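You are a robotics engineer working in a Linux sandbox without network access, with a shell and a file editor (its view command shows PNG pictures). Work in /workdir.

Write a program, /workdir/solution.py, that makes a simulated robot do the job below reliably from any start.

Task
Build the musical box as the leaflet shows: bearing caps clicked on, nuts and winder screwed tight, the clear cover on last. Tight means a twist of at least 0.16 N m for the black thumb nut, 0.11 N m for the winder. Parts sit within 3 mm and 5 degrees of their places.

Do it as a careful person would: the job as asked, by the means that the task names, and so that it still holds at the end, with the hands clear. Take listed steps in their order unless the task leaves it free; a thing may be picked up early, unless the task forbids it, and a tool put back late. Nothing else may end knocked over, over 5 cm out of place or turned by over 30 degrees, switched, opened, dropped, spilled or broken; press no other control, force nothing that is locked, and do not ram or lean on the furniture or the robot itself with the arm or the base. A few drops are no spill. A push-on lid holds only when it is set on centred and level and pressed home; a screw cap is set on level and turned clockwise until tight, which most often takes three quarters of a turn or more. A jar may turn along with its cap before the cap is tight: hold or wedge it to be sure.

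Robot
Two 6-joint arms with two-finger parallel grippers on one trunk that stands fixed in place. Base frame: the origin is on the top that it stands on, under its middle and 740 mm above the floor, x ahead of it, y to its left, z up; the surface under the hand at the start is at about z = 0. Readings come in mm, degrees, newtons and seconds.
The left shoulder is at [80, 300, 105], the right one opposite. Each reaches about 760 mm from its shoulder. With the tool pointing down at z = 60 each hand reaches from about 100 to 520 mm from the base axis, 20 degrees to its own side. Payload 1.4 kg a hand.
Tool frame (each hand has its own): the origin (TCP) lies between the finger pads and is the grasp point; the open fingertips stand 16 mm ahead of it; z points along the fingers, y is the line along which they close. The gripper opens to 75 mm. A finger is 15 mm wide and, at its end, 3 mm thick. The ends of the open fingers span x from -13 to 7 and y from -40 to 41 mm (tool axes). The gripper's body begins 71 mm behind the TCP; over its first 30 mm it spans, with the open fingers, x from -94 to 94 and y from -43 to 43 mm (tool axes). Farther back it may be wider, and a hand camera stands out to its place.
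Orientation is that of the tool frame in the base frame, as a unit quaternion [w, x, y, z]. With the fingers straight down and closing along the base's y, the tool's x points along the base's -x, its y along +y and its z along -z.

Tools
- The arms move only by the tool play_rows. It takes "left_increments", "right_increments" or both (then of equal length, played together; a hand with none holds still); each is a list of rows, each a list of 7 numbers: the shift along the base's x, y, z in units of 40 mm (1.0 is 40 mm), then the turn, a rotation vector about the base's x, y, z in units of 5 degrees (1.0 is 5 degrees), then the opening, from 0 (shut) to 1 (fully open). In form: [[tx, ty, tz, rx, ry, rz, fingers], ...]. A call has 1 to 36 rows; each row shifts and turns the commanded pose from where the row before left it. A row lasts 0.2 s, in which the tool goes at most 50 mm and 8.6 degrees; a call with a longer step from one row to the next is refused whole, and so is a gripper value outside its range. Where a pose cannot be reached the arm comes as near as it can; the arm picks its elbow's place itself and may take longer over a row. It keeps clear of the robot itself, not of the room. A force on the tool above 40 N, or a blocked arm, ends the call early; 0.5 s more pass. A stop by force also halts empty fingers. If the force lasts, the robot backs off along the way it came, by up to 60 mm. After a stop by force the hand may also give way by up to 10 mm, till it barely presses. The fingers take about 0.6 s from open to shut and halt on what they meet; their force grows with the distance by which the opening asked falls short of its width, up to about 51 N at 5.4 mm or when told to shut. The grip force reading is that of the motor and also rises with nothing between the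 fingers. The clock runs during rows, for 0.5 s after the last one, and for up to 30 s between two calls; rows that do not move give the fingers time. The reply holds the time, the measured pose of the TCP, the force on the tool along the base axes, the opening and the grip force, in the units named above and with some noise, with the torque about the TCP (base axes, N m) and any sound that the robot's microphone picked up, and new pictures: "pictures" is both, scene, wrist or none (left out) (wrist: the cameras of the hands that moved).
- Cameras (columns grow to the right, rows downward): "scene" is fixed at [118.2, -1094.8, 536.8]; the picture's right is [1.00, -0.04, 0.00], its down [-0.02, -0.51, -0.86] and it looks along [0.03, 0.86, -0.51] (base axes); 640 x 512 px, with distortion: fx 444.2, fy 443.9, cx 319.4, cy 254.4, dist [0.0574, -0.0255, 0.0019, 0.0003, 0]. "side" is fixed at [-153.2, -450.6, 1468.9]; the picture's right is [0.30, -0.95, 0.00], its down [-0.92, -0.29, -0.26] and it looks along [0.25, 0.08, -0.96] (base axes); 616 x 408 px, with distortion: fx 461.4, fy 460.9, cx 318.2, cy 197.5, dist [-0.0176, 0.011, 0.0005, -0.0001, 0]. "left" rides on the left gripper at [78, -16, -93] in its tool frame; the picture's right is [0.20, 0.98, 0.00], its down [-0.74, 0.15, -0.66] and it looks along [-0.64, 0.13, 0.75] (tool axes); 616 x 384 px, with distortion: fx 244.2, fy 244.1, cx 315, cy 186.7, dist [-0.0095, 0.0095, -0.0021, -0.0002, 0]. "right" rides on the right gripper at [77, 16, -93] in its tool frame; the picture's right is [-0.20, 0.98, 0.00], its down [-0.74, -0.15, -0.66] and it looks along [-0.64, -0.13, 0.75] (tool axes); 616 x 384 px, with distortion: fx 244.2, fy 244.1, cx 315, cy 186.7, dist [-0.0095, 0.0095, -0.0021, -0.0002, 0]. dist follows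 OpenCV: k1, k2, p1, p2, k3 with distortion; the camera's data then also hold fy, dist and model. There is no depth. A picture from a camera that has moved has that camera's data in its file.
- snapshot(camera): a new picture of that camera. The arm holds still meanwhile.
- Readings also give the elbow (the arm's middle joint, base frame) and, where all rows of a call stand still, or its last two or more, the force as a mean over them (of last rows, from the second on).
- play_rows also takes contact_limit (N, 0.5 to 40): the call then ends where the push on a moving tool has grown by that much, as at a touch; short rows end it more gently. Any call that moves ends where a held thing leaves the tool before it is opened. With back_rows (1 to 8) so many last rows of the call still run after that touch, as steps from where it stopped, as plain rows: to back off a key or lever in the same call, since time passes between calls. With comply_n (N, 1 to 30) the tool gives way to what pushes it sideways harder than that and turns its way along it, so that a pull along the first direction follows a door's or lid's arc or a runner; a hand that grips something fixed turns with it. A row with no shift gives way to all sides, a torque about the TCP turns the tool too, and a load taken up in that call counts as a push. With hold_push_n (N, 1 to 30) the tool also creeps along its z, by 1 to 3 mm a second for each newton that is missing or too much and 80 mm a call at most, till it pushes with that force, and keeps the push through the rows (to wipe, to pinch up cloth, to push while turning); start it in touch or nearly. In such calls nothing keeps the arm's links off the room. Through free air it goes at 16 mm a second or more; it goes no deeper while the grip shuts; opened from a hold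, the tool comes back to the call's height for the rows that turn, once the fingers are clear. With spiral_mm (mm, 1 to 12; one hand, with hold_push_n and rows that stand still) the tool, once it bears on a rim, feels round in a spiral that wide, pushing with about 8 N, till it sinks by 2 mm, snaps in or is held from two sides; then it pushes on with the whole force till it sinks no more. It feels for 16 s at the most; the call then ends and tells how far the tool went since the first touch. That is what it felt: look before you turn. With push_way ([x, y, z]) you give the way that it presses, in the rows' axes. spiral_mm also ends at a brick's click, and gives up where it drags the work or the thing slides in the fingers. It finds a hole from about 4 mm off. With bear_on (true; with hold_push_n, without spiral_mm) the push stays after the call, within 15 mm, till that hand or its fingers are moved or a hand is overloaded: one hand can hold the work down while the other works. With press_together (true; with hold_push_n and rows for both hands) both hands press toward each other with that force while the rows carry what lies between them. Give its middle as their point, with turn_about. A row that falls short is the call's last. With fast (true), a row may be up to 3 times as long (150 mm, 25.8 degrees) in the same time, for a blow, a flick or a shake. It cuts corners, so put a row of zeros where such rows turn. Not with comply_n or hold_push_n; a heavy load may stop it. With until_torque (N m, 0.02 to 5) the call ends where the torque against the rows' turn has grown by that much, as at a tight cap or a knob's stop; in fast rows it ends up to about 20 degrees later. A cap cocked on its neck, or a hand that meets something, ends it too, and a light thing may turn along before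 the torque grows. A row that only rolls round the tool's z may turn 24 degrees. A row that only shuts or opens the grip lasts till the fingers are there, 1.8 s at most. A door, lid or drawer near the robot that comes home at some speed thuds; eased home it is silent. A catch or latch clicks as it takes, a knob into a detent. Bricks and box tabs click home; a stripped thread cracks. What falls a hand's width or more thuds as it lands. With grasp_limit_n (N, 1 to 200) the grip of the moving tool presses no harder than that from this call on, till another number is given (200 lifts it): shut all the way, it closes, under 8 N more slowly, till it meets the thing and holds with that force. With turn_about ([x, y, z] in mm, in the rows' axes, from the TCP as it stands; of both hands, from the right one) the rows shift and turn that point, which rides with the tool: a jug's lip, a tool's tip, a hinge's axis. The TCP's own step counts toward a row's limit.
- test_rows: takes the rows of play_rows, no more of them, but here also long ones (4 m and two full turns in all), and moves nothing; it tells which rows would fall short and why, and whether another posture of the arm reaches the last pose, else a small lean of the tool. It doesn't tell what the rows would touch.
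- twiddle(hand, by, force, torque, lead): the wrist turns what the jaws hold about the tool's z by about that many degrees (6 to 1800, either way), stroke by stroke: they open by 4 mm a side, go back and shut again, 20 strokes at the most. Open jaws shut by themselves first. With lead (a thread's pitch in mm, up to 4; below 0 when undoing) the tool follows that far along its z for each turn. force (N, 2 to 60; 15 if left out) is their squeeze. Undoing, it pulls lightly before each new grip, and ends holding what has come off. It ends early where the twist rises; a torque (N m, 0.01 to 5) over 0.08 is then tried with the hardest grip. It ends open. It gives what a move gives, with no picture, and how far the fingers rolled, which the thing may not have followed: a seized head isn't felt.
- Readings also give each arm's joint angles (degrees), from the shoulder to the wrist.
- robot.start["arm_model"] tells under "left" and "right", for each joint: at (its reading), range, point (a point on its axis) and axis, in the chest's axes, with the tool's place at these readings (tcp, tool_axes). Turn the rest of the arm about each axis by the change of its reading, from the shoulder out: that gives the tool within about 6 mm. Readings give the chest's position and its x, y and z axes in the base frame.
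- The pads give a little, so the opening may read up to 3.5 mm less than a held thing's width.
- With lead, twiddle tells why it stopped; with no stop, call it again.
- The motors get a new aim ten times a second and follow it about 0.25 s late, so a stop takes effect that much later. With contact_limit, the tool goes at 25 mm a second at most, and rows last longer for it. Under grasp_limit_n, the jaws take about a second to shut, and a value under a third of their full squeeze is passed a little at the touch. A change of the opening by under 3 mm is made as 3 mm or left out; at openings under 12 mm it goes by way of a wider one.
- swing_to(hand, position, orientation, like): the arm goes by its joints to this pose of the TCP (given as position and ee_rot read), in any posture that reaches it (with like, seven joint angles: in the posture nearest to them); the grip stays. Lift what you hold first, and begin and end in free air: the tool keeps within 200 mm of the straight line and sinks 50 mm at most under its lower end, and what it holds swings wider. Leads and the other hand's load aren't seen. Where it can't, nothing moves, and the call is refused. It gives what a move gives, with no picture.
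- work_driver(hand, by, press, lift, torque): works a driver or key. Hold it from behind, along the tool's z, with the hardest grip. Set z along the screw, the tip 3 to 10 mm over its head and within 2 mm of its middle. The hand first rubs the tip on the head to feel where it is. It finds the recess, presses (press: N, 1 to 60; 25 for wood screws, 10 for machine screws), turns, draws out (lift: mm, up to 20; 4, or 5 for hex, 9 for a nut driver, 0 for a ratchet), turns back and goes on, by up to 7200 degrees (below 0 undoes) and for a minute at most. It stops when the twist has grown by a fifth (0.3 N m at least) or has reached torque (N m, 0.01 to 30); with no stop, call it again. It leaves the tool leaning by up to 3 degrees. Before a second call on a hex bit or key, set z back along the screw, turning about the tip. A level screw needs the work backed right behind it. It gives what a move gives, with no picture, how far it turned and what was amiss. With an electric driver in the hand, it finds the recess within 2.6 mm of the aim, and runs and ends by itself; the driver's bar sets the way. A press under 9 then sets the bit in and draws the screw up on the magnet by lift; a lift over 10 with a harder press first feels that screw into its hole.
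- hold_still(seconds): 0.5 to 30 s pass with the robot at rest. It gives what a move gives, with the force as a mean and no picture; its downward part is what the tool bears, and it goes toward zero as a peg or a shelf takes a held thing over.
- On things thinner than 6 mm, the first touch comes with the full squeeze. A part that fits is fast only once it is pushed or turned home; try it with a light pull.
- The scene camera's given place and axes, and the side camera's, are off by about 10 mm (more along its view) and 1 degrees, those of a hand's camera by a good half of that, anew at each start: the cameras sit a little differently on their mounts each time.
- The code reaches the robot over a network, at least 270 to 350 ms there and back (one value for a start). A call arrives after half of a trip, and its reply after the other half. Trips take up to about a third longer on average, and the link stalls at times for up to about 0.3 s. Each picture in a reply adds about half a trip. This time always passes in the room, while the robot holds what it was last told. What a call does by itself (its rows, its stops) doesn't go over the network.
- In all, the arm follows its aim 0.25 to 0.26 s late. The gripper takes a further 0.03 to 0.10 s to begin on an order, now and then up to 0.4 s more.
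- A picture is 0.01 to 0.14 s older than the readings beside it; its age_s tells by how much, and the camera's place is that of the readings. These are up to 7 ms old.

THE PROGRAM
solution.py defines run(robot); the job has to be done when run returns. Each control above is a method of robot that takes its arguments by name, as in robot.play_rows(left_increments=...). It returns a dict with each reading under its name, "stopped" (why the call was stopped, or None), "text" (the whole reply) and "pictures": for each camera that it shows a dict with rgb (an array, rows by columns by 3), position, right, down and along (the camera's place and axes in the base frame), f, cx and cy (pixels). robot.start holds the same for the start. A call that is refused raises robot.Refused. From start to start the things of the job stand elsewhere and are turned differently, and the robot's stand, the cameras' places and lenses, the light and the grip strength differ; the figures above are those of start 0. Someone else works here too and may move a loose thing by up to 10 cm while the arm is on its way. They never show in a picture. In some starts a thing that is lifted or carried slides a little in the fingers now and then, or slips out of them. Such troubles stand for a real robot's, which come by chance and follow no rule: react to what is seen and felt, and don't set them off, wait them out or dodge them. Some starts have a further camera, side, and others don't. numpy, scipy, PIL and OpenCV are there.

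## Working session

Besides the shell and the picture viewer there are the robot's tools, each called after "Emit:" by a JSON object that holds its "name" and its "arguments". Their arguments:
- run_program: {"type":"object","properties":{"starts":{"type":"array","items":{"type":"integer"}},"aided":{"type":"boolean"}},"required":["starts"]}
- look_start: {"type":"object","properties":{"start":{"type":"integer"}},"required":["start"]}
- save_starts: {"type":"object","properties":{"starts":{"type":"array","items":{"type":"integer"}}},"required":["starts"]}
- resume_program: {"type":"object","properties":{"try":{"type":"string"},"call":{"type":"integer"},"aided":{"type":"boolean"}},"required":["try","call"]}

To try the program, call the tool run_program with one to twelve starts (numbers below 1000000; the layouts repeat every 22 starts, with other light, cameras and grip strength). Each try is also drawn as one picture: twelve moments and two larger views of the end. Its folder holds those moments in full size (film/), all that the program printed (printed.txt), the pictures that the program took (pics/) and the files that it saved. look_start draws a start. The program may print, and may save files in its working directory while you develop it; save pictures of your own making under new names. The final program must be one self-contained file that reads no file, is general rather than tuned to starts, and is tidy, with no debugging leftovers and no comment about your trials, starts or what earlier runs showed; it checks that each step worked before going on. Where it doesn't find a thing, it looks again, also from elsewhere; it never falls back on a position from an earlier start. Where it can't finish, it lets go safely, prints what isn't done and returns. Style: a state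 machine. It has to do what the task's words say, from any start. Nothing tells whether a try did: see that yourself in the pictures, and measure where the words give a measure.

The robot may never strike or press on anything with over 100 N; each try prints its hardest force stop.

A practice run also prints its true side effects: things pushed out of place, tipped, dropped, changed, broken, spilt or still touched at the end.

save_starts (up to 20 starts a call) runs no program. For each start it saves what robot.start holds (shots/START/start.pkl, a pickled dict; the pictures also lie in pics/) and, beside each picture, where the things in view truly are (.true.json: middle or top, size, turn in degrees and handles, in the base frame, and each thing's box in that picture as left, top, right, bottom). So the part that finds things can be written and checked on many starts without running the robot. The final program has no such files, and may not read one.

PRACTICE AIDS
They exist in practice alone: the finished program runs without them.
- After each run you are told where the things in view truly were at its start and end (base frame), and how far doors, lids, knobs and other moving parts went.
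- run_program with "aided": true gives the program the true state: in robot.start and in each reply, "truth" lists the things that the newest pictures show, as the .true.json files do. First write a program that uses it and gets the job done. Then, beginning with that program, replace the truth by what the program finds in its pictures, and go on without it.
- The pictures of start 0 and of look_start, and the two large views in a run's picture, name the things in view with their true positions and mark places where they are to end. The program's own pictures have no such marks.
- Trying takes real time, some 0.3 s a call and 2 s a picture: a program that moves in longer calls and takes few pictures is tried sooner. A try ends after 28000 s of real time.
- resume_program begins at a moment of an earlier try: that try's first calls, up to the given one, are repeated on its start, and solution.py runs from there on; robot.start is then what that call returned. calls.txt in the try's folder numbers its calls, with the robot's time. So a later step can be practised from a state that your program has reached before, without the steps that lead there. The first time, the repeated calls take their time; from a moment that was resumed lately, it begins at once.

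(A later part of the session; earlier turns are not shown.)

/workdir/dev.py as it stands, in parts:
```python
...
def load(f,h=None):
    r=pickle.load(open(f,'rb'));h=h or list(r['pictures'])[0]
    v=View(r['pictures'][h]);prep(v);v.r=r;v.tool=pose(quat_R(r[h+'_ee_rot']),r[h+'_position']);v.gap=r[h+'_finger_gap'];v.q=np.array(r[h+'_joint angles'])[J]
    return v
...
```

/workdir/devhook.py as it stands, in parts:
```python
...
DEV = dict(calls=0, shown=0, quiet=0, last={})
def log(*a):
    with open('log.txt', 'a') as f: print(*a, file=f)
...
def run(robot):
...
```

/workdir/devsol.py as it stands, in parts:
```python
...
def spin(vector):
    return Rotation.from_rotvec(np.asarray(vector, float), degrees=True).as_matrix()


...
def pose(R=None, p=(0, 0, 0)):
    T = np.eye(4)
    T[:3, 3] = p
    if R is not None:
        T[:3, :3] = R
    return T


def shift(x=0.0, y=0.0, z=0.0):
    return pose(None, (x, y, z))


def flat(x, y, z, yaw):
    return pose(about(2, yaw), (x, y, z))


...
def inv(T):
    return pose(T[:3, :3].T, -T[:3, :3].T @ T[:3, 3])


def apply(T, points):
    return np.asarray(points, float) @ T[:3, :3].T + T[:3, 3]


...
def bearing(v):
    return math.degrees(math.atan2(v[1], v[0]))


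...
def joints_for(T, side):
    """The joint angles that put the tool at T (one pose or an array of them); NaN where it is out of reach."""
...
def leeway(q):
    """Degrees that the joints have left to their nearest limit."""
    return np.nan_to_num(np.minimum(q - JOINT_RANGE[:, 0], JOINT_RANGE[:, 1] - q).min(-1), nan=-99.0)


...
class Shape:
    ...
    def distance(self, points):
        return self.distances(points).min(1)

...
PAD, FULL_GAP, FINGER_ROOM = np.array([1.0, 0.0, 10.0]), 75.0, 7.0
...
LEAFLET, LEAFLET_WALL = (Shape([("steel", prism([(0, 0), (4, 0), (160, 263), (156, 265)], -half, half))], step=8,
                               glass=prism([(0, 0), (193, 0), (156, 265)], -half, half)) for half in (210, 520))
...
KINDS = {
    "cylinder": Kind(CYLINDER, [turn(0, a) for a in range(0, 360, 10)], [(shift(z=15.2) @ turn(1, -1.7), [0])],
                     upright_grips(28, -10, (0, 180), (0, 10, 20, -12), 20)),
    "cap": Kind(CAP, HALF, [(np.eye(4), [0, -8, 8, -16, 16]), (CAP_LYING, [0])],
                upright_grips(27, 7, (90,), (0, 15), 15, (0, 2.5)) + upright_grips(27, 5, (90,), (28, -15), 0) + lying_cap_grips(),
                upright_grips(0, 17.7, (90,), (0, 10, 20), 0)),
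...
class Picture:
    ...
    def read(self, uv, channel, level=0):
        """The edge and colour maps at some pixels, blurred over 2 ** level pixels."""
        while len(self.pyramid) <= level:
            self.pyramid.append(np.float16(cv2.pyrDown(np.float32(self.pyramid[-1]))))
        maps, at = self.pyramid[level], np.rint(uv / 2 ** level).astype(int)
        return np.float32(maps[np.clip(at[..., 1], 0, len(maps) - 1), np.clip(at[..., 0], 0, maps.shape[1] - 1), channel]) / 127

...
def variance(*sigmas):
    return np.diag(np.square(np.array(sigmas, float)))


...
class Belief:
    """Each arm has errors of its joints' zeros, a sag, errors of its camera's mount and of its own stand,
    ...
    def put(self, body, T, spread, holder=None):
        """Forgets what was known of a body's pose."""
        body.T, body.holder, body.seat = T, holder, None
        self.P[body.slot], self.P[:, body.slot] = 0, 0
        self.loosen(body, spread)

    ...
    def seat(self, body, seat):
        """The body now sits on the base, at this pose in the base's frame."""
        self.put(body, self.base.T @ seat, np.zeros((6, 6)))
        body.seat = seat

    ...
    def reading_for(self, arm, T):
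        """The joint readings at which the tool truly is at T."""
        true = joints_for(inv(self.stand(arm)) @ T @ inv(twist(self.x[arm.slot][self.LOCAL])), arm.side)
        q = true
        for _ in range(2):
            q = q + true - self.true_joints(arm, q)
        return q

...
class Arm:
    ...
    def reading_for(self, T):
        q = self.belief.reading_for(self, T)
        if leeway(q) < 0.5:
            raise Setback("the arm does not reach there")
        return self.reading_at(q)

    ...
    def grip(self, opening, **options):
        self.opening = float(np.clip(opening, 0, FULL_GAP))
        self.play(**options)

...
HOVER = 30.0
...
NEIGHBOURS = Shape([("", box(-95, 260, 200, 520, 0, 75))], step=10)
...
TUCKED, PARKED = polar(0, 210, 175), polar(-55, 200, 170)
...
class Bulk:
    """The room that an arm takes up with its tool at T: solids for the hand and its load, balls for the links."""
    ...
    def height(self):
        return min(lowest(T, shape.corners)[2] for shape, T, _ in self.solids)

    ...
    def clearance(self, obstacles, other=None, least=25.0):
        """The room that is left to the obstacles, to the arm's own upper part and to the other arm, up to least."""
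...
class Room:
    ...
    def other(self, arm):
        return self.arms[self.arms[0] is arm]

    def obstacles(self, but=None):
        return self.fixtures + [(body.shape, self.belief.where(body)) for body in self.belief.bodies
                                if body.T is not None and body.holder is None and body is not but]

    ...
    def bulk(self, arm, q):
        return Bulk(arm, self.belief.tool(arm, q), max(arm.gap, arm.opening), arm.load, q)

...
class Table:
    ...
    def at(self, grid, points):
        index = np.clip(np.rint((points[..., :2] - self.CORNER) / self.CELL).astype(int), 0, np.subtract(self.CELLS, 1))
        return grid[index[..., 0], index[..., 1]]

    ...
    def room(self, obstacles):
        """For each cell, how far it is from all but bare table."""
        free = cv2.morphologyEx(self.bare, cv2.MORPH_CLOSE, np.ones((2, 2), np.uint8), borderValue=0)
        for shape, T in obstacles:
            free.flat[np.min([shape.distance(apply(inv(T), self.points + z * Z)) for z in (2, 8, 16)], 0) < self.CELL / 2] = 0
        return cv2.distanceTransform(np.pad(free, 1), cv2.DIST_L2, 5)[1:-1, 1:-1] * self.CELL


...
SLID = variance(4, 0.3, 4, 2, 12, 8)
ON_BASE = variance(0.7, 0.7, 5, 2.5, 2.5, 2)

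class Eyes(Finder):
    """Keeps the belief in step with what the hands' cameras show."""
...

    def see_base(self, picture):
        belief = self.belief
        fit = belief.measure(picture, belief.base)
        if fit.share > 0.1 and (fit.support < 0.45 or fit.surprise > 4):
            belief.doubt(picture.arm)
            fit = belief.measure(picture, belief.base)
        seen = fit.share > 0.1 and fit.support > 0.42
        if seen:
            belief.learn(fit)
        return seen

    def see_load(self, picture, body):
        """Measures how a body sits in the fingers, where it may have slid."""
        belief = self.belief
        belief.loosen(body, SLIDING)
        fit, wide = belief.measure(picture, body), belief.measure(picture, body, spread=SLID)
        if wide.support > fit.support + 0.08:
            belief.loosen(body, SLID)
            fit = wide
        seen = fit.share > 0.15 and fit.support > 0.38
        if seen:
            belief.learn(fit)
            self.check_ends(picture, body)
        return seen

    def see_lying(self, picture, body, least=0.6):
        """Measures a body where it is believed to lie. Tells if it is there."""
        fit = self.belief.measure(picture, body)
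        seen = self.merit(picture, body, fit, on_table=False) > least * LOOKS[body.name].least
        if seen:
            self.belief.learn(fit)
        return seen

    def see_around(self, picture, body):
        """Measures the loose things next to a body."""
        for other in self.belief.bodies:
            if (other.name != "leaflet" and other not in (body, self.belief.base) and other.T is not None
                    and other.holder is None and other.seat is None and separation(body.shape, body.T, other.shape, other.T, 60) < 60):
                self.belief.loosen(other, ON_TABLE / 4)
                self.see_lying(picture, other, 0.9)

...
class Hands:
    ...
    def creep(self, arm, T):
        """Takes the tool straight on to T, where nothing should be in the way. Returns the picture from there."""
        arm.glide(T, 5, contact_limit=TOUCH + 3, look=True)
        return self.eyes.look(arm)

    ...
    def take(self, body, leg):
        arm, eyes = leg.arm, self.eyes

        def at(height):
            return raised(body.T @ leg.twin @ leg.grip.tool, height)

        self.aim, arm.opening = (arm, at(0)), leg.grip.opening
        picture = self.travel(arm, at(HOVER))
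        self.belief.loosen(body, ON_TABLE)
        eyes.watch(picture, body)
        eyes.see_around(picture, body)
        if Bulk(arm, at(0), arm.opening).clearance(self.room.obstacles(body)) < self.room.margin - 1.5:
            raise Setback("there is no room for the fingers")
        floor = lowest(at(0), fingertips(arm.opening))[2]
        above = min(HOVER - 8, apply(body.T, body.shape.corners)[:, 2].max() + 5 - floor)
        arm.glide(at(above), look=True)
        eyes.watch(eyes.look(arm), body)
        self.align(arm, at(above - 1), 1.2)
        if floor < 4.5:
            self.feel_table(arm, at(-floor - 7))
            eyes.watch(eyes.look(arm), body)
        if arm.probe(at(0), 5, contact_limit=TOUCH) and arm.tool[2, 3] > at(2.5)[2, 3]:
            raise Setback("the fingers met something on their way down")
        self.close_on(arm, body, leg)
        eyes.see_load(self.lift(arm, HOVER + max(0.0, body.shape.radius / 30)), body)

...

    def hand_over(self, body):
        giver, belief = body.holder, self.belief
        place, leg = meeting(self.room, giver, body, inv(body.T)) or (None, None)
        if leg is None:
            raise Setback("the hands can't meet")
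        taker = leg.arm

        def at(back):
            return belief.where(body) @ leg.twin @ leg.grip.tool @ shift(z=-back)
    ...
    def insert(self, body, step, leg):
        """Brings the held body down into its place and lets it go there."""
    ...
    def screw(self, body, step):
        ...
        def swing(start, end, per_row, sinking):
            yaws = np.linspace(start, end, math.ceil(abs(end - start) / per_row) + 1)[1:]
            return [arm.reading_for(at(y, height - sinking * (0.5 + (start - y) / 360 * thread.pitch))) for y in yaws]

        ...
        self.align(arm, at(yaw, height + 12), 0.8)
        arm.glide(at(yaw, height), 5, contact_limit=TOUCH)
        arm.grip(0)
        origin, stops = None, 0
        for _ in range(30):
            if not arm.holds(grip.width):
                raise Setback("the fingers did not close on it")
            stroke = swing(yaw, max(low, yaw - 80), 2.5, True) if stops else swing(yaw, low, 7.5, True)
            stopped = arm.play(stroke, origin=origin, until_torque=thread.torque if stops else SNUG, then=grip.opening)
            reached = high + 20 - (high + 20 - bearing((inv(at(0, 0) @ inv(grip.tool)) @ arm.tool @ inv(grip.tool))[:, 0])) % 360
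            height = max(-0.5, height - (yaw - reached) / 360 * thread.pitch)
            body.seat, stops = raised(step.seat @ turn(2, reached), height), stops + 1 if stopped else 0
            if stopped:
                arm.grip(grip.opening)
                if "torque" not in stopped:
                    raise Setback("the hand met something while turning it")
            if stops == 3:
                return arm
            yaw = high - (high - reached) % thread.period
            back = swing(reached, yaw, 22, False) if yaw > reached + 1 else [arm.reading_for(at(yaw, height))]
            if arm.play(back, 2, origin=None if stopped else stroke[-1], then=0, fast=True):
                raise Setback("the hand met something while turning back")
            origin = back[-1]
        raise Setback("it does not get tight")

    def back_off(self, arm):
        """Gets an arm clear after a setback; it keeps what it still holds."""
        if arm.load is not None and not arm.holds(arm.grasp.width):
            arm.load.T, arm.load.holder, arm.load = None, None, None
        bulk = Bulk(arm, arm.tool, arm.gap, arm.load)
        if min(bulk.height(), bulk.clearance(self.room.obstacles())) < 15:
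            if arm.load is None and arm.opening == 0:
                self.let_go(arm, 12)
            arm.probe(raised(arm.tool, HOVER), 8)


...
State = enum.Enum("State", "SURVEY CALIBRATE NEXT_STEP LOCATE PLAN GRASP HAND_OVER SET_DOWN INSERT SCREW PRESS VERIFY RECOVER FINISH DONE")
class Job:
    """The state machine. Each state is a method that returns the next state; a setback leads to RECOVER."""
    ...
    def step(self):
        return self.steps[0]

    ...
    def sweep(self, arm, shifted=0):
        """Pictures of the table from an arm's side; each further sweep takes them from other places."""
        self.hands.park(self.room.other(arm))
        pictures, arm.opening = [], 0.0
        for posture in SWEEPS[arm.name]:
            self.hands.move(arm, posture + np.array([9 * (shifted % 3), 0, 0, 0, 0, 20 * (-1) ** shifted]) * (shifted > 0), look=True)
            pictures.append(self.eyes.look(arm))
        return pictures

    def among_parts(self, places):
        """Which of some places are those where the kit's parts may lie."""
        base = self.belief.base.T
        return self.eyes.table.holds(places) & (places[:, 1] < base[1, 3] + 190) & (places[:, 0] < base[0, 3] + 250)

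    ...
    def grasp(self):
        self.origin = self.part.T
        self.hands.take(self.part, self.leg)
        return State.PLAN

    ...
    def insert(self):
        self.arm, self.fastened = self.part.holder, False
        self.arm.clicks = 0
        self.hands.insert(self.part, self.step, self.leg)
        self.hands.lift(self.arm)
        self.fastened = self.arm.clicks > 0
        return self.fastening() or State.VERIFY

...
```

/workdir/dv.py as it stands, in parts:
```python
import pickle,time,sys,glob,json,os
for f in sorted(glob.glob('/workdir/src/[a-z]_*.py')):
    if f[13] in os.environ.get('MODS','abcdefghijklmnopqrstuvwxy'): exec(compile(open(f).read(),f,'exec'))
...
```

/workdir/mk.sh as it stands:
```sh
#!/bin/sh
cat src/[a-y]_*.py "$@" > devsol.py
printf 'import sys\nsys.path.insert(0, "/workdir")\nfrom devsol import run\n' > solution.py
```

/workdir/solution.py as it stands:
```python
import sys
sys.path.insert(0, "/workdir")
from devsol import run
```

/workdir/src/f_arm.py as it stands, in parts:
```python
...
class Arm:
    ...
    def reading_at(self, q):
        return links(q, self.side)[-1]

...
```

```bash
        """Puts down what a hand still holds, takes both hands away and tells how things stand."""
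        for arm in self.arms:
            try:
                self.hands.back_off(arm)
                if arm.load is not None:
                    self.hands.set_down(arm.load, way_back(self.room, arm.load, self.origin))
                self.hands.park(arm)
            except Setback as setback:
                print(f"The {arm.name} arm could not get clear: {setback}.")
        if self.steps:
            print(f"Not done: {', '.join(step.name for step in self.steps)}. Stopped at the {self.step.name}: {self.trouble}.")
        else:
            print("The musical box is built.")
        return State.DONE


def run(robot):
    Job(robot).run()
E
cat > devhook.py <<'E'


# ---- development hooks
import os, pickle, time, sys, json, glob, resource, traceback, io
np.set_printoptions(precision=2, suppress=True, linewidth=220)
DEV = dict(calls=0, shown=0, quiet=0, last={})
def log(*a):
    with open('log.txt', 'a') as f: print(*a, file=f)
def show(picture, body, fit, tag=''):
    B = picture.arm.belief
    uv = picture.pixels(apply(fit.T, body.shape.corners)); c = (uv.max(0) + uv.min(0)) / 2; r = float(np.clip((uv.max(0) - uv.min(0)).max() * .75, 45, 260)); sc = 200 / r
    A = np.array([[sc, 0, 200 - sc * c[0]], [0, sc, 200 - sc * c[1]]])
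    im = cv2.warpAffine(picture.rgb[:, :, ::-1], A, (400, 400), flags=cv2.INTER_CUBIC); im = ((im / 255.) ** .8 * 255).astype(np.uint8)
    for u, v in Outline(picture, body.shape, fit.T, B.blockers(picture, body)).uv @ A[:, :2].T + A[:, 2]: cv2.circle(im, (int(u + .5), int(v + .5)), 0, (255, 0, 255), -1)
    DEV['shown'] += 1; name = '%03d_%02d_%s' % (DEV['calls'], DEV['shown'] % 100, body.name.replace(' ', '_'))
    cv2.putText(im, name + ' %.2f' % fit.support + tag, (4, 14), 0, .5, (0, 255, 255), 1); os.makedirs('fit', exist_ok=True); cv2.imwrite('fit/' + name + '.jpg', im, [1, 90])
class Recorder:
    def __init__(s, robot): s.r = robot; s.start = robot.start; s.Refused = robot.Refused
    def __getstate__(s): return {}
    def __getattr__(s, name):
        if name.startswith('__'): raise AttributeError(name)
        def call(**k):
            r = getattr(s.r, name)(**k); DEV['calls'] += 1
            os.makedirs('rec', exist_ok=True); q = dict(r)
            q['pictures'] = {h: {**p, 'rgb': cv2.imencode('.png', np.asarray(p['rgb']))[1]} for h, p in (r.get('pictures') or {}).items()}
            pickle.dump((name, k, q), open('rec/%04d.pkl' % DEV['calls'], 'wb'))
            h = k.get('hand') or ('left' if 'left_increments' in k else 'right'); rows = k.get(h + '_increments')
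            o = {a: b for a, b in k.items() if 'increments' not in a}
            if h + '_position' in r:
                tot = np.sum(rows, 0)[:6] * [40, 40, 40, 5, 5, 5] if rows else ''
                extra = [l for l in r['text'].split('\n') if l and not l.startswith(('t:', 'left_', 'right_', 'chest', 'left joints', 'right joints', 'truth'))]
                log('#%d t%.0f %s n%d' % (DEV['calls'], r['t'], h[0], len(rows or ())), np.round(tot, 1) if rows else '', ' '.join('%s=%s' % (a[:5], b) for a, b in o.items()), '-> p', r[h + '_position'], 'F', r[h + '_ft_force'], 'M', r[h + '_torque'], 'gap', r[h + '_finger_gap'], r[h + '_grasp_force'], ('STOP ' + str(r['stopped'])[11:90]) if r['stopped'] else '', ' | '.join(l for l in extra if not l.startswith('stopped in row'))[:400])
            DEV['last'] = r
            return r
        return call
def wrap_method(cls, name, make):
    setattr(cls, name, make(getattr(cls, name)))
def _quiet(f):
    def g(self, *a, **k):
        DEV['quiet'] += 1; t = time.process_time(); before = [b for b in self.belief.bodies if b.T is None]
        try: return f(self, *a, **k)
        finally:
            DEV['quiet'] -= 1
            for b in before:
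                if b.T is not None: log('  FOUND', b.name, b.T[:3, 3], 'yaw %.0f' % bearing(b.T[:, 0]), 'merit %.2f' % DEV.get('merits', {}).get(id(b), 0))
            if time.process_time() - t > 1: log('  find took %.0f s' % (time.process_time() - t))
    return g
for _n in ('find', 'try_at'): wrap_method(Finder, _n, _quiet)
def _enter(f):
    def g(self, body, T, first, pictures, merit):
        DEV.setdefault('merits', {})[id(body)] = merit
        return f(self, body, T, first, pictures, merit)
    return g
wrap_method(Finder, 'enter', _enter)
def _measure(f):
    def g(self, picture, body, pinned=None, spread=None):
        fit = f(self, picture, body, pinned, spread)
        if not DEV['quiet'] and not DEV.get('mock'):
            lk = likeness(picture, body.shape, fit.T, self.blockers(picture, body)) if body.name != 'base' and spread is not SLID else ()
            log('   ', 'wide' if spread is SLID else 'insp' if spread is not None else 'meas', body.name, 'sup %.2f share %.2f surp %.1f' % (fit.support, fit.share, fit.surprise), np.array(lk), fit.move)
            if spread is not SLID: show(picture, body, fit)
        return fit
    return g
wrap_method(Belief, 'measure', _measure)
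def _feel(f):
    def g(self, arm, point, height, *a): log('    feel', point, height); return f(self, arm, point, height, *a)
    return g
wrap_method(Belief, 'feel', _feel)
def _fingers(f):
    def g(self, picture): r = f(self, picture); log('fingers', picture.arm.name, r); return r
    return g
wrap_method(Belief, 'see_fingers', _fingers)
def _play(f):
    def g(self, *a, **k):
        try: return f(self, *a, **k)
        finally:
            job = DEV.get('job')
            if job and self.load is not None and self.load.holder is self and job.steps and DEV.get('state') == 'insert':
                B = job.belief; T = inv(B.base.T) @ B.where(self.load); S = job.step.seat; ax = 0 if job.step.name == 'cylinder' else 2
                if np.linalg.norm(T[:2, 3] - S[:2, 3]) < 10: log('      off', T[:3, 3] - S[:3, 3], 'tilt %.1f' % angle_between(T[:3, ax], S[:3, ax]))
    return g
wrap_method(Arm, 'play', _play)
def _sits(f):
    def g(self, seen):
        r = f(self, seen); ax = 0 if self.step.name == 'cylinder' else 2
        log('    SITS', r, seen[:3, 3] - self.step.seat[:3, 3], 'tilt %.1f' % angle_between(seen[:3, ax], self.step.seat[:3, ax])); return r
    return g
wrap_method(Job, 'sits', _sits)
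def _statics():
    out = {'S' + k: v for k, v in globals().items() if isinstance(v, (Shape, Kind))}
    out.update({'T%d' % i: s for i, s in enumerate(STEPS)})
    for k, kind in list(KINDS.items()) + [('fw', FALLEN_WINDER)]: out.update({'G%s%d' % (k, i): g for i, g in enumerate(kind.grips)})
    return out
class _P(pickle.Pickler):
    ids = {id(v): k for k, v in _statics().items()}
    def persistent_id(self, o): return self.ids.get(id(o))
class _U(pickle.Unpickler):
    def persistent_load(self, k): return _statics()[k]
def mark(job, state):
    os.makedirs('marks', exist_ok=True); keep = [a.reply for a in job.arms]
    for a in job.arms: a.reply = {k: v for k, v in a.reply.items() if k != 'pictures'}
    _P(open('marks/%04d_%s.pkl' % (DEV['calls'], state), 'wb')).dump(job)
    for a, r in zip(job.arms, keep): a.reply = r
def load_mark(path): return _U(open(path, 'rb')).load()
def _state(name):
    def make(f):
        def g(self):
            DEV['job'], DEV['state'] = self, name; t = time.process_time()
            log('== %s %s  [call %d, setbacks %d, cpu %.0f, rss %d]' % (name.upper(), self.steps[0].name if self.steps else '', DEV['calls'], self.setbacks, t, resource.getrusage(0).ru_maxrss / 1024))
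            if not DEV.get('mock'): mark(self, name)
            try: r = f(self)
            except Setback as e:
                log('!! SETBACK', e, '@', ' < '.join(x.name for x in traceback.extract_tb(e.__traceback__)[::-1] if x.name != 'g')); print('setback at call', DEV['calls'], name, self.steps[0].name if self.steps else '', e); raise
            if name == 'plan' and r is not State.HAND_OVER:
                l = self.leg; K = KINDS[self.part.name].grips
                log('   leg', l.arm.name, K.index(l.grip) if l.grip in K else '*', 'last' if l.last else l.rest[:3, 3] if l.rest is not None else '', 'part at', self.belief.where(self.part)[:3, 3], 'cpu %.1f' % (time.process_time() - t))
            return r
        return g
    return make
for _s in State:
    if _s is not State.DONE: wrap_method(Job, _s.name.lower(), _state(_s.name.lower()))
def run(robot):
    cfg = json.load(open('/workdir/dev.json')); start = os.getcwd().split('start')[-1].split('_')[0]; rec = Recorder(robot)
    if cfg.get('resume') and robot.start['t'] > 0:
        path = cfg['resume'][start]; job = load_mark('/workdir/runs/' + path); name = os.path.basename(path)[:-4]; DEV['calls'] = int(name[:4])
        for a in job.arms: a.robot = rec; a.note(robot.start)
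        exec(cfg.get('patch', ''), globals(), dict(job=job))
        return job.run(State[name[5:].upper()])
    job = Job(rec)
    if start in cfg.get('subsets', {}): job.steps = [STEPS[i] for i in cfg['subsets'][start]]
    job.run()
E
echo '{}' > dev.json; ./mk.sh devhook.py && python3 -c "import devsol" && python3 -m pyflakes devsol.py 2>/dev/null | head; grep -n "GEAR" src/*.py *.py | head
```

```text
(no output)
```

```bash
cd /workdir && cat > ed.py <<'E'
def sub(f,a,b,n=1):
    import glob
    p=glob.glob('/workdir/src/'+f+'_*.py')[0] if len(f)==1 else '/workdir/'+f
    s=open(p).read();assert s.count(a)>=1,(f,a);assert n==0 or s.count(a)==1,('many',f,a);open(p,'w').write(s.replace(a,b))
E
python3 - <<'E'
from ed import sub
sub('j','HOVER + max(0.0, body.shape.radius / 30))','HOVER if floor < 25 else 1.5 * HOVER)')
sub('j','math.ceil(abs(end - start) / per_row) + 1)[1:]','math.ceil(abs(end - start) / per_row + 1e-6) + 1)[1:]')
sub('j','''swing(reached, yaw, 22, False) if yaw > reached + 1 else [arm.reading_for(at(yaw, height))]''','swing(reached, yaw, 22, False)')
sub('j','''            arm.load.T, arm.load.holder, arm.load = None, None, None
''','''            arm.load.T = arm.load.holder = arm.load = None
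            self.aim = (arm, arm.tool)
''')
sub('j','arm.load.T = arm.load.holder = arm.load = None','arm.load.T, arm.load.holder, arm.load = None, None, None')
sub('i','ON_BASE = variance(0.7, 0.7, 5, 2.5, 2.5, 2)','ON_BASE = variance(0.7, 0.7, 5, 2.5, 2.5, 4)')
sub('k','np.array([9 * (shifted % 3), 0, 0, 0, 0, 20 * (-1) ** shifted]) * (shifted > 0)','np.array([-9 * (shifted % 3), 0, 0, 0, 0, 20 * (-1) ** shifted]) * (shifted > 0)')
sub('k','base[1, 3] + 190','base[1, 3] + 130')
E
./mk.sh devhook.py
cat > mock.py <<'E'
# kinematic mock: catches plain errors and checks the clearance along all ways
import sys,os,pickle,numpy as np
os.chdir('/workdir');sys.path.insert(0,'/workdir');os.environ['MODS']='a'
exec(open('hz.py').read());_tp,_tb=true_parts,true_base
from devsol import *
DEV['mock']=1
class Mock:
    Refused=RuntimeError
    def __init__(m,s):
        m.start=pickle.load(open(f'/workdir/shots/{s}/start.pkl','rb'));m.r=dict(m.start);m.T={};m.turned=0;m.worst={}
        for h in('left','right'):
            w,x,y,z=m.r[h+'_ee_rot'];m.T[h]=pose(Rotation.from_quat([x,y,z,w]).as_matrix(),m.r[h+'_position'])
    def play_rows(m,**k):
        r=m.r=dict(m.r);r['stopped']=None;r['pictures']={};r['text']='';job=DEV['job'];st=DEV['state']
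        for h in('left','right'):
            arm=job.arms[h=='left'];rows=k.get(h+'_increments',());assert len(rows)<=36
            for row in rows:
                f=3 if k.get('fast') else 1
                assert np.linalg.norm(row[:3])<=1.25*f and np.linalg.norm(row[3:6])*5<=8.6*f and 0<=row[6]<=1,row
                T=pose(spin(np.array(row[3:6])*5)@m.T[h][:3,:3],m.T[h][:3,3]+np.array(row[:3])*40);r['t']+=.2
                if 'contact_limit' in k and row[2]<0:
                    b=Bulk(arm,T,arm.gap,arm.load);hit=b.height()<-.3
                    if st in('insert','press') and arm.load: hit=(T@arm.load.T)[2,3]<job.step.seat[2,3]+(5 if job.step.thread else -.5)
                    if hit:
                        r['stopped']='force'
                        if k['contact_limit']>10: r['text']='click'
                        break
                if 'until_torque' in k:
                    if m.turned>900: r['stopped']='torque';break
                    m.turned+=abs(row[5])*5
                if st!='screw': m.turned=0
                m.T[h]=T;w=0
                if st in('grasp','set_down','insert','plan'): w=arm.grasp.width if arm.load else job.leg.grip.width
                if st=='screw': w=KINDS[job.step.name].grips[0].width
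                if st=='hand_over': w=arm.grasp.width if arm.load else 31.6
                r[h+'_finger_gap']=max(w,row[6]*75) if row[6]==0 else row[6]*75
                r[h+'_position']=T[:3,3].round(2).tolist();r[h+'_ee_rot']=np.roll(Rotation.from_matrix(T[:3,:3]).as_quat(),1)
                q=joints_for(T,arm.side);assert leeway(q)>-.5,(st,q)
                if len(rows)>4 and not k.keys()&{'contact_limit','until_torque','fast'} and job.belief.base.T is not None:
                    o=job.room.other(arm);c=Bulk(arm,T,arm.gap,arm.load).clearance(job.room.obstacles(),job.room.bulk(o,o.joints))
                    if c<2: m.worst[DEV['calls']+1]=min(m.worst.get(DEV['calls']+1,9),round(c))
        r['t']+=.9;return r
def survey(job):
    B=job.belief;Z6=np.zeros((6,6));DEV['job']=job;DEV['state']='survey';B.put(B.base,_tb(s),Z6);B.put(job.leaflet,B.base.T@shift(248,-200),Z6);job.leaflet.shape=LEAFLET_WALL;job.room.fixtures.append((NEIGHBOURS,B.base.T.copy()))
    tp=_tp(s)
    for k,T in tp: B.put(next(b for b in job.parts if b.name==k and b.T is None),T,Z6)
    d=dict(tp);B.put(job.comb_rest,d['comb']@shift(20,0,-14),Z6)
    if d['cylinder'][2,3]>19.5: B.put(job.cylinder_rest,flat(*d['cylinder'][:2,3],0,bearing(d['cylinder'][:,0])),Z6)
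    TB=job.eyes.table;p=TB.points;TB.bare.flat[(p[:,0]>-30)&(p[:,0]<500)&(p[:,1]>B.base.T[1,3]-490)&(p[:,1]<150)]=1
    for sh,T in job.room.obstacles(): TB.bare.flat[sh.distance(apply(inv(T),p+4*Z))<8]=0
    for a in job.arms[::-1]: job.sweep(a)
    return State.CALIBRATE
Job.survey=survey;Eyes.look=lambda *a:None
for n in('see_base','see_load','see_lying','see_around','watch','find'): setattr(Eyes,n,lambda *a:True)
Eyes.inspect=lambda e,p,b:DEV['job'].step.seat
Belief.feel=lambda *a:None
import hashlib
for s in map(int,sys.argv[1:]):
    _T=true_parts;os.chdir('/workdir');tp_=_tp(s);_tp0=_tp;_tp=lambda s,v=tp_:v
    os.makedirs(f'/tmp/mock_start{s}',exist_ok=True);os.chdir(f'/tmp/mock_start{s}');os.system('rm -rf log.txt fit rec');DEV['calls']=0
    t=time.time();m=Mock(s);run(m);print(s,'calls',DEV['calls'],'t %.0f'%DEV['last']['t'],'cpu %.0f'%(time.time()-t),'tight',m.worst,flush=True);_tp=_tp0
E
sed -i "s/os.environ\['MODS'\]='a'/os.environ['MODS']='abc'/" mock.py; timeout 500 python3 mock.py 0 1
```

```text
The musical box is built.
0 calls 271 t 676 cpu 45 tight {}
The musical box is built.
1 calls 320 t 761 cpu 51 tight {219: -5}
```

```bash
cd /workdir && grep -B6 -A3 "^#219 " /tmp/mock_start1/log.txt | cut -c1-200; (timeout 550 python3 mock.py 2 3 4 5 6 7 8 9 10 11 > /tmp/m1.txt 2>&1 & timeout 550 python3 mock.py 12 13 14 15 16 17 18 19 20 21 > /tmp/m2.txt 2>&1; wait); grep -v "is built" /tmp/m1.txt /tmp/m2.txt | cut -c1-250
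```

```text
    SITS True [0. 0. 0.] tilt 0.0
== NEXT_STEP barrel  [call 218, setbacks 0, cpu 96, rss 147]
== LOCATE barrel  [call 218, setbacks 0, cpu 96, rss 147]
== PLAN barrel  [call 218, setbacks 0, cpu 96, rss 147]
   leg left 3 [204. -48.   0.] part at [ 132. -248.    0.] cpu 1.3
== GRASP barrel  [call 218, setbacks 0, cpu 97, rss 147]
#219 t526 l n23 [-104.7 -348.3  -62.   -43.   -18.2 -165.3] pictu=wrist -> p [134.82, -244.97, 54.22] F [-0.9, -0.2, -0.5] M [0.01, -0.01, -0.01] gap 55.56559999999999 0.1  
#220 t527 l n2 [ -0.   -0.  -11.3  -0.    0.   -0. ] pictu=wrist -> p [134.82, -244.98, 42.91] F [-0.9, -0.2, -0.5] M [0.01, -0.01, -0.01] gap 55.56559999999999 0.1  
#221 t529 l n5 [ -0.    0.  -18.7   0.    0.    0. ] conta=5.0 -> p [134.82, -244.98, 24.21] F [-0.9, -0.2, -0.5] M [0.01, -0.01, -0.01] gap 55.56559999999999 0.1  
#222 t530 l n1 [0. 0. 0. 0. 0. 0.]  -> p [134.82, -244.98, 24.21] F [-0.9, -0.2, -0.5] M [0.01, -0.01, -0.01] gap 36 0.1  
/tmp/m1.txt:setback at call 53 set_down cap no free way for the arm
/tmp/m1.txt:setback at call 53 set_down cap no free way for the arm
/tmp/m1.txt:setback at call 90 set_down cap no free way for the arm
/tmp/m1.txt:setback at call 90 set_down cap no free way for the arm
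/tmp/m1.txt:2 calls 298 t 716 cpu 81 tight {262: -4}
/tmp/m1.txt:setback at call 52 set_down cap no free way for the arm
/tmp/m1.txt:setback at call 88 set_down cap no free way for the arm
/tmp/m1.txt:3 calls 325 t 772 cpu 66 tight {}
/tmp/m1.txt:4 calls 312 t 757 cpu 58 tight {}
/tmp/m1.txt:5 calls 285 t 699 cpu 59 tight {}
/tmp/m1.txt:setback at call 52 set_down cap no free way for the arm
/tmp/m1.txt:6 calls 312 t 757 cpu 59 tight {}
/tmp/m1.txt:7 calls 287 t 731 cpu 66 tight {}
/tmp/m1.txt:8 calls 283 t 698 cpu 61 tight {}
/tmp/m1.txt:setback at call 53 set_down cap no free way for the arm
/tmp/m1.txt:setback at call 89 set_down cap no free way for the arm
/tmp/m1.txt:9 calls 337 t 814 cpu 89 tight {}
/tmp/m2.txt:12 calls 313 t 749 cpu 58 tight {}
/tmp/m2.txt:13 calls 330 t 778 cpu 70 tight {140: -8}
/tmp/m2.txt:setback at call 27 grasp cylinder the fingers met something on their way down
/tmp/m2.txt:14 calls 299 t 749 cpu 65 tight {28: -4}
/tmp/m2.txt:15 calls 312 t 747 cpu 60 tight {}
/tmp/m2.txt:16 calls 315 t 759 cpu 54 tight {}
/tmp/m2.txt:setback at call 26 grasp cylinder the fingers met something on their way down
/tmp/m2.txt:17 calls 342 t 806 cpu 63 tight {}
/tmp/m2.txt:18 calls 297 t 733 cpu 65 tight {}
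/tmp/m2.txt:setback at call 27 grasp cylinder the fingers met something on their way down
/tmp/m2.txt:setback at call 32 grasp cylinder the fingers met something on their way down
/tmp/m2.txt:setback at call 37 grasp cylinder the fingers met something on their way down
/tmp/m2.txt:setback at call 42 grasp cylinder the fingers met something on their way down
/tmp/m2.txt:setback at call 47 grasp cylinder the fingers met something on their way down
/tmp/m2.txt:setback at call 52 grasp cylinder the fingers met something on their way down
/tmp/m2.txt:setback at call 57 grasp cylinder the fingers met something on their way down
/tmp/m2.txt:19 calls 304 t 720 cpu 57 tight {29: -1, 33: -4, 38: 0, 39: -8, 43: -11, 49: -1, 53: -4, 58: 0}
/tmp/m2.txt:20 calls 276 t 678 cpu 52 tight {}
```

```bash
cd /workdir && grep -B8 -A8 -m1 "SETBACK" /tmp/mock_start19/log.txt | cut -c1-200; echo; grep -B8 -A8 -m1 "SETBACK" /tmp/mock_start3/log.txt | cut -c1-200; echo;  grep -B4 -A1 "^#140 " /tmp/mock_start13/log.txt | cut -c1-200;  grep -B4 -A1 "^#262 " /tmp/mock_start2/log.txt | cut -c1-200; ls /tmp/mock_start10 /tmp/mock_start21; tail -3 /tmp/mock_start10/log.txt | cut -c1-200
```

```text
== PLAN cylinder  [call 22, setbacks 0, cpu 429, rss 152]
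   leg right 4 last part at [ 367. -617.   15.] cpu 0.0
== GRASP cylinder  [call 22, setbacks 0, cpu 429, rss 152]
#23 t63 l n19 [-38.  638.6  47.8  -2.5  15.4  86. ]  -> p [174.72, 463.83, 170.0] F [-0.5, 0.9, -0.4] M [0.0, 0.04, -0.01] gap 28 0.0  
#24 t65 r n8 [ 193.9 -151.2 -118.7  -14.1   16.1   42.1] pictu=wrist -> p [368.64, -615.0, 51.26] F [-1.0, -0.6, -0.2] M [0.0, 0.03, 0.02] gap 42.00000000000001 0.0  
#25 t66 r n2 [-0. -0. -8. -0.  0.  0.] pictu=wrist -> p [368.64, -615.01, 43.26] F [-1.0, -0.6, -0.2] M [0.0, 0.03, 0.02] gap 42.00000000000001 0.0  
#26 t68 r n8 [ -0.    0.  -26.5   0.    0.    0. ] conta=5.0 pictu=wrist -> p [368.63, -615.0, 24.34] F [-1.0, -0.6, -0.2] M [0.0, 0.03, 0.02] gap 42.00000000000001 0.0 STOP  
#27 t70 r n2 [ 0.  -0.  -3.1  0.   0.  -0. ] conta=5.0 -> p [368.63, -615.0, 24.34] F [-1.0, -0.6, -0.2] M [0.0, 0.03, 0.02] gap 42.00000000000001 0.0 STOP  
!! SETBACK the fingers met something on their way down @ take < grasp
== RECOVER cylinder  [call 27, setbacks 1, cpu 429, rss 152]
#28 t71 r n5 [-0.  0. 30.  0.  0. -0.]  -> p [368.63, -615.0, 54.34] F [-1.0, -0.6, -0.2] M [0.0, 0.03, 0.02] gap 42.00000000000001 0.0  
== LOCATE cylinder  [call 28, setbacks 1, cpu 430, rss 152]
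== PLAN cylinder  [call 28, setbacks 1, cpu 430, rss 152]
   leg right 4 last part at [ 367. -617.   15.] cpu 0.0
== GRASP cylinder  [call 28, setbacks 1, cpu 430, rss 152]
#29 t73 r n5 [  0.4   2.   -4.2 -19.6   4.1  -0.2] pictu=wrist -> p [369.03, -613.03, 50.1] F [-1.0, -0.6, -0.2] M [0.0, 0.03, 0.02] gap 42.00000000000001 0.0  
#30 t75 r n2 [-0.  0. -8. -0. -0. -0.] pictu=wrist -> p [369.02, -613.03, 42.11] F [-1.0, -0.6, -0.2] M [0.0, 0.03, 0.02] gap 42.00000000000001 0.0  

#48 t117 l n3 [  0.   -0.  -16.5   0.   -0.   -0. ] pictu=wrist -> p [272.64, -164.0, 30.83] F [-0.2, 0.4, -0.2] M [0.02, -0.01, -0.02] gap 41.0 0.1  
#49 t119 l n7 [  0.  -0. -22.  -0.  -0.  -0.] conta=5.0 pictu=wrist -> p [272.64, -164.0, 16.17] F [-0.2, 0.4, -0.2] M [0.02, -0.01, -0.02] gap 41.0 0.1 STOP  
#50 t120 l n2 [ 0.  -0.   1.2  0.   0.   0. ] conta=5.0 -> p [272.64, -164.0, 17.33] F [-0.2, 0.4, -0.2] M [0.02, -0.01, -0.02] gap 41.0 0.1  
#51 t121 l n1 [0. 0. 0. 0. 0. 0.]  -> p [272.64, -164.0, 17.33] F [-0.2, 0.4, -0.2] M [0.02, -0.01, -0.02] gap 27 0.1  
#52 t123 l n4 [-0.  0. 30.  0.  0. -0.] pictu=wrist -> p [272.64, -164.0, 47.33] F [-0.2, 0.4, -0.2] M [0.02, -0.01, -0.02] gap 27 0.1  
== PLAN cap  [call 52, setbacks 0, cpu 92, rss 144]
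   leg left * [ 28. 112.   0.] part at [ 282.75 -176.05   35.  ] cpu 1.6
== SET_DOWN cap  [call 52, setbacks 0, cpu 94, rss 146]
!! SETBACK no free way for the arm @ way < move < travel < set_down < set_down
== RECOVER cap  [call 52, setbacks 1, cpu 98, rss 146]
== PLAN cap  [call 52, setbacks 1, cpu 98, rss 146]
   leg left * [ 28. 112.   0.] part at [ 282.75 -176.05   35.  ] cpu 2.0
== SET_DOWN cap  [call 52, setbacks 1, cpu 100, rss 146]
#53 t127 l n15 [-234.8  277.7   -6.8   15.1   81.9   53.7] pictu=wrist -> p [37.87, 113.74, 40.49] F [-0.2, 0.4, -0.2] M [0.02, -0.01, -0.02] gap 27 0.1  
#54 t128 l n3 [ -0.   0. -16.   0.   0.   0.]  -> p [37.87, 113.74, 24.49] F [-0.2, 0.4, -0.2] M [0.02, -0.01, -0.02] gap 27 0.1  
#55 t130 l n8 [ -0.   0. -12.   0.   0.   0.] conta=4.0 -> p [37.87, 113.74, 21.06] F [-0.2, 0.4, -0.2] M [0.02, -0.01, -0.02] gap 27 0.1 STOP  
#56 t131 l n2 [0. 0. 0. 0. 0. 0.]  -> p [37.87, 113.74, 21.06] F [-0.2, 0.4, -0.2] M [0.02, -0.01, -0.02] gap 38.0 0.1  

== LOCATE nut  [call 139, setbacks 0, cpu 100, rss 142]
== PLAN nut  [call 139, setbacks 0, cpu 100, rss 142]
   leg left 5 last part at [ 137. -233.    0.] cpu 0.1
== GRASP nut  [call 139, setbacks 0, cpu 100, rss 142]
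#140 t319 l n19 [ -49.3 -365.1  -54.4    0.9   22.2  124.4] pictu=wrist -> p [139.47, -231.2, 50.46] F [0.8, 0.2, -1.2] M [0.01, -0.01, 0.0] gap 37.4936 0.1  
#141 t320 l n3 [  0.   -0.  -15.7   0.    0.    0. ] pictu=wrist -> p [139.48, -231.21, 34.76] F [0.8, 0.2, -1.2] M [0.01, -0.01, 0.0] gap 37.4936 0.1  
== PLAN wheel  [call 260, setbacks 0, cpu 74, rss 142]
   leg left 4 [ 204. -128.    0.] part at [ 151. -307.    0.] cpu 1.8
== GRASP wheel  [call 260, setbacks 0, cpu 76, rss 142]
#261 t635 r n19 [ -78.1 -410.3   77.9   -2.3    5.5 -144.9]  -> p [174.71, -463.83, 170.0] F [-0.5, 0.6, 1.1] M [-0.04, 0.02, -0.01] gap 16.0 0.1  
#262 t641 l n27 [ -22.1 -765.4 -118.2  -10.4  -31.2 -159.4] pictu=wrist -> p [152.56, -301.56, 51.83] F [-0.1, 0.1, -1.2] M [0.02, -0.04, -0.01] gap 46.7304 0.0  
#263 t643 l n2 [  0.    0.  -12.5  -0.   -0.    0. ] pictu=wrist -> p [152.57, -301.56, 39.33] F [-0.1, 0.1, -1.2] M [0.02, -0.04, -0.01] gap 46.7304 0.0  
/tmp/mock_start10:
log.txt
rec

/tmp/mock_start21:
log.txt
rec
#34 t84 l n5 [-0. -0. 30. -0. -0. -0.]  -> p [295.91, 88.05, 124.86] F [-1.1, -0.2, 0.1] M [-0.01, 0.0, -0.01] gap 35.0 0.1  
== LOCATE cap  [call 34, setbacks 1, cpu 530, rss 155]
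== PLAN cap  [call 34, setbacks 1, cpu 530, rss 155]
```

```bash
cd /workdir && grep -h SETBACK /tmp/mock_start10/log.txt /tmp/mock_start21/log.txt; python3 - <<'E'
from ed import sub
sub('g','''            room = Bulk(arm, T, self.gaps[g]).clearance(self.obstacles, least=least + 4)
''','''            bulk = Bulk(arm, T, self.gaps[g])
            room = bulk.clearance(self.obstacles, self.parked[1 - a], least + 4) if bulk.height() > -0.6 else -99
''')
sub('g','''        self.room, self.obstacles, self.gaps, self.checked = room, obstacles, gaps, set()
''','''        self.room, self.obstacles, self.gaps, self.checked = room, obstacles, gaps, set()
        self.parked = [Bulk(arm, arm.reading_at(PARKED), FULL_GAP) for arm in room.arms]
''')
sub('g','spots = table.points[free.flat > 16]','spots = table.points[(free.flat > 16) & (table.points[:, 0] > 80)]')
E
./mk.sh devhook.py; (timeout 570 python3 mock.py 10 2 3 6 9 11 1 > /tmp/m1.txt 2>&1 & timeout 570 python3 mock.py 21 13 14 17 19 7 12 > /tmp/m2.txt 2>&1; wait); grep -v "is built" /tmp/m1.txt /tmp/m2.txt | cut -c1-250
```

```text
!! SETBACK no hand can take it there @ __init__ < plan
/tmp/m1.txt:setback at call 33 plan cap no hand can take it there
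/tmp/m1.txt:10 calls 278 t 686 cpu 46 tight {}
/tmp/m1.txt:2 calls 294 t 687 cpu 65 tight {}
/tmp/m1.txt:3 calls 325 t 785 cpu 60 tight {}
/tmp/m1.txt:6 calls 312 t 752 cpu 51 tight {}
/tmp/m1.txt:9 calls 337 t 817 cpu 73 tight {}
/tmp/m1.txt:11 calls 286 t 674 cpu 53 tight {}
/tmp/m1.txt:1 calls 321 t 772 cpu 56 tight {}
/tmp/m2.txt:setback at call 76 set_down cap no free way for the arm
/tmp/m2.txt:setback at call 77 recover cap it slipped out of the fingers
/tmp/m2.txt:setback at call 93 locate cap it is not to be found
/tmp/m2.txt:setback at call 109 locate cap it is not to be found
/tmp/m2.txt:setback at call 125 locate cap it is not to be found
/tmp/m2.txt:setback at call 141 locate cap it is not to be found
/tmp/m2.txt:setback at call 157 locate cap it is not to be found
/tmp/m2.txt:setback at call 173 locate cap it is not to be found
/tmp/m2.txt:setback at call 189 locate cap it is not to be found
/tmp/m2.txt:setback at call 205 locate cap it is not to be found
/tmp/m2.txt:setback at call 221 locate cap it is not to be found
/tmp/m2.txt:Not done: cap, comb, bar, nut, nut, barrel, winder, brake, wheel, cover. Stopped at the cap: it is not to be found.
/tmp/m2.txt:21 calls 222 t 554 cpu 44 tight {}
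/tmp/m2.txt:13 calls 334 t 793 cpu 62 tight {}
/tmp/m2.txt:14 calls 291 t 720 cpu 63 tight {}
/tmp/m2.txt:17 calls 337 t 804 cpu 65 tight {}
/tmp/m2.txt:19 calls 259 t 635 cpu 40 tight {}
/tmp/m2.txt:7 calls 288 t 750 cpu 68 tight {}
/tmp/m2.txt:12 calls 313 t 750 cpu 50 tight {233: -3}
```

```bash
cd /workdir && grep -B12 -A3 -m1 "SETBACK" /tmp/mock_start21/log.txt | cut -c1-200; echo; grep -B3 -A8 -m1 "SETBACK" /tmp/mock_start10/log.txt | cut -c1-200;grep -B4 -A1 "^#233 " /tmp/mock_start12/log.txt | cut -c1-200; grep "leg" /tmp/mock_start9/log.txt | cut -c1-120
```

```text
   leg left 7 [ 84. 112.   0.] part at [ 154.75 -168.04    5.  ] cpu 1.5
== GRASP cap  [call 69, setbacks 0, cpu 21, rss 142]
#70 t173 r n24 [  26.7 -303.8  120.4    2.2   -3.6 -185. ]  -> p [174.71, -463.83, 170.0] F [-0.1, 0.7, 0.0] M [0.0, 0.01, 0.0] gap 38.0 0.1  
#71 t178 l n23 [ -30.1 -619.8 -122.7    7.8  -34.5 -107. ] pictu=wrist -> p [144.64, -155.99, 47.33] F [-0.4, -0.3, -0.1] M [-0.03, 0.0, 0.01] gap 41.0 0.0  
#72 t180 l n3 [ -0.   -0.  -16.5  -0.   -0.   -0. ] pictu=wrist -> p [144.64, -156.0, 30.83] F [-0.4, -0.3, -0.1] M [-0.03, 0.0, 0.01] gap 41.0 0.0  
#73 t181 l n7 [ -0.   0. -22.   0.   0.  -0.] conta=5.0 pictu=wrist -> p [144.64, -155.99, 16.17] F [-0.4, -0.3, -0.1] M [-0.03, 0.0, 0.01] gap 41.0 0.0 STOP  
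#74 t183 l n2 [-0.  -0.   1.2  0.   0.   0. ] conta=5.0 -> p [144.64, -156.0, 17.33] F [-0.4, -0.3, -0.1] M [-0.03, 0.0, 0.01] gap 41.0 0.0  
#75 t184 l n1 [0. 0. 0. 0. 0. 0.]  -> p [144.64, -156.0, 17.33] F [-0.4, -0.3, -0.1] M [-0.03, 0.0, 0.01] gap 27 0.0  
#76 t186 l n4 [-0. -0. 30. -0. -0. -0.] pictu=wrist -> p [144.64, -156.0, 47.33] F [-0.4, -0.3, -0.1] M [-0.03, 0.0, 0.01] gap 27 0.0  
== PLAN cap  [call 76, setbacks 0, cpu 23, rss 142]
   leg left * [ 84. 112.   0.] part at [ 154.75 -168.05   35.  ] cpu 1.5
== SET_DOWN cap  [call 76, setbacks 0, cpu 24, rss 142]
!! SETBACK no free way for the arm @ way < move < travel < set_down < set_down
== RECOVER cap  [call 76, setbacks 1, cpu 26, rss 142]
#77 t187 l n5 [-0.  0. 30.  0.  0. -0.]  -> p [144.64, -156.0, 77.33] F [-0.4, -0.3, -0.1] M [-0.03, 0.0, 0.01] gap 0 0.0  
!! SETBACK it slipped out of the fingers @ play < probe < back_off < recover

== NEXT_STEP cap  [call 33, setbacks 0, cpu 7, rss 142]
== LOCATE cap  [call 33, setbacks 0, cpu 7, rss 142]
== PLAN cap  [call 33, setbacks 0, cpu 7, rss 142]
!! SETBACK no hand can take it there @ __init__ < plan
== RECOVER cap  [call 33, setbacks 1, cpu 9, rss 147]
#34 t84 l n5 [-0. -0. 30. -0. -0. -0.]  -> p [295.91, 88.05, 124.86] F [-1.1, -0.2, 0.1] M [-0.01, 0.0, -0.01] gap 35.0 0.1  
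== LOCATE cap  [call 34, setbacks 1, cpu 9, rss 147]
== PLAN cap  [call 34, setbacks 1, cpu 9, rss 147]
   leg right 15 [124.  96.   0.] part at [156.24 -65.2    5.  ] cpu 2.0
== GRASP cap  [call 34, setbacks 1, cpu 11, rss 147]
#35 t89 l n19 [-121.2  375.8   45.1   -7.1    9.2  145.3]  -> p [174.72, 463.83, 170.0] F [-1.1, -0.2, 0.1] M [-0.01, 0.0, -0.01] gap 35.0 0.1  
#36 t92 r n13 [ -13.1  384.6 -122.3   30.7   14.5   -5. ] pictu=wrist -> p [161.64, -79.27, 47.65] F [-0.6, -0.5, 0.0] M [-0.02, 0.0, 0.02] gap 41.0 0.0  
== PLAN winder  [call 231, setbacks 0, cpu 372, rss 156]
   leg right *  part at [ 171.36 -302.33    9.8 ] cpu 0.6
== GRASP winder  [call 231, setbacks 0, cpu 373, rss 156]
#232 t559 l n11 [-77.  233.6  82.5  -5.1  -4.1  70. ]  -> p [174.71, 463.83, 170.0] F [-0.6, -0.1, 0.8] M [0.02, 0.04, -0.01] gap 43.0 0.1  
#233 t563 r n12 [  -7.3  169.8 -117.9  -17.7    1.3   10.3] pictu=wrist -> p [167.45, -294.05, 52.13] F [-0.4, -0.3, 1.1] M [0.01, -0.01, -0.03] gap 36.229944720390776 0.0  
#234 t564 r n2 [ 0.   0.  -9.9 -0.   0.   0. ] pictu=wrist -> p [167.45, -294.05, 42.27] F [-0.4, -0.3, 1.1] M [0.01, -0.01, -0.03] gap 36.229944720390776 0.0  
   leg left 4 last part at [243. -31.  16.] cpu 0.0
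   leg left * last part at [243.   -30.99  46.  ] cpu 0.0
   leg right 11 [ 226.75 -144.04    5.  ] part at [ 463.96 -165.25    5.  ] cpu 2.1
   leg right * [ 226.75 -144.04    5.  ] part at [ 463.95 -165.25   35.  ] cpu 2.3
   leg left 7 [108.  80.   0.] part at [ 226.75 -144.05    5.  ] cpu 2.1
   leg left * [108.  80.   0.] part at [ 226.74 -144.05   35.  ] cpu 1.5
   leg left 0 last part at [108.  80.   0.] cpu 0.0
   leg left * last part at [108.  80.  30.] cpu 0.0
   leg left 10 [104.41  89.87   5.  ] part at [156.93  29.42   5.  ] cpu 2.6
   leg left * [104.41  89.87   5.  ] part at [156.93  29.42  35.  ] cpu 1.6
   leg right 7 [140. -56.   0.] part at [104.41  89.87   5.  ] cpu 1.6
   leg right * [140. -56.   0.] part at [104.41  89.87  35.  ] cpu 1.7
   leg left 0 last part at [139.99 -56.     0.  ] cpu 0.0
   leg left * last part at [139.99 -56.    30.  ] cpu 0.0
   leg right 0 [108. -88.   0.] part at [ 364. -110.   14.] cpu 1.0
   leg right * [108. -88.   0.] part at [ 364. -110.   44.] cpu 0.9
   leg left 4 last part at [108. -88.   0.] cpu 0.0
   leg left * last part at [108. -88.  30.] cpu 0.0
   leg right 1 [164. -48.   0.] part at [ 425. -107.   14.] cpu 0.7
   leg right * [164. -48.   0.] part at [ 425. -107.   44.] cpu 0.8
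   leg left 5 last part at [164. -48.   0.] cpu 0.0
   leg left * last part at [164. -48.  30.] cpu 0.0
   leg right 0 [164.  -8.   0.] part at [ 385. -270.    0.] cpu 0.9
   leg right * [164.  -8.   0.] part at [ 385. -270.   30.] cpu 0.8
   leg left 0 last part at [164.  -8.   0.] cpu 0.0
   leg left * last part at [164.  -8.  30.] cpu 0.0
   leg left 0 last part at [91. -6.  0.] cpu 0.2
   leg left * last part at [91. -6. 30.] cpu 0.0
   leg right 0 [124. -80.   0.] part at [ 248. -221.    0.] cpu 0.6
   leg right * [124. -80.   0.] part at [ 248. -221.   30.] cpu 0.6
   leg left 0 last part at [124. -80.   0.] cpu 0.0
   leg left * last part at [124. -80.  30.] cpu 0.0
   leg right *  part at [ 329.05 -222.18    9.8 ] cpu 0.1
   leg left * last part at [220.36 -93.25 124.16] cpu 0.0
   leg right 1 last part at [ 324. -272.    0.] cpu 0.0
   leg right * last part at [ 324. -272.   30.] cpu 0.0
   leg left 1 last part at [   7. -177.    0.] cpu 0.2
   leg left * last part at [   7. -177.   30.] cpu 0.0
   leg left 42 last part at [448. 140.   0.] cpu 0.0
   leg left * last part at [448. 140.  45.] cpu 0.0
```

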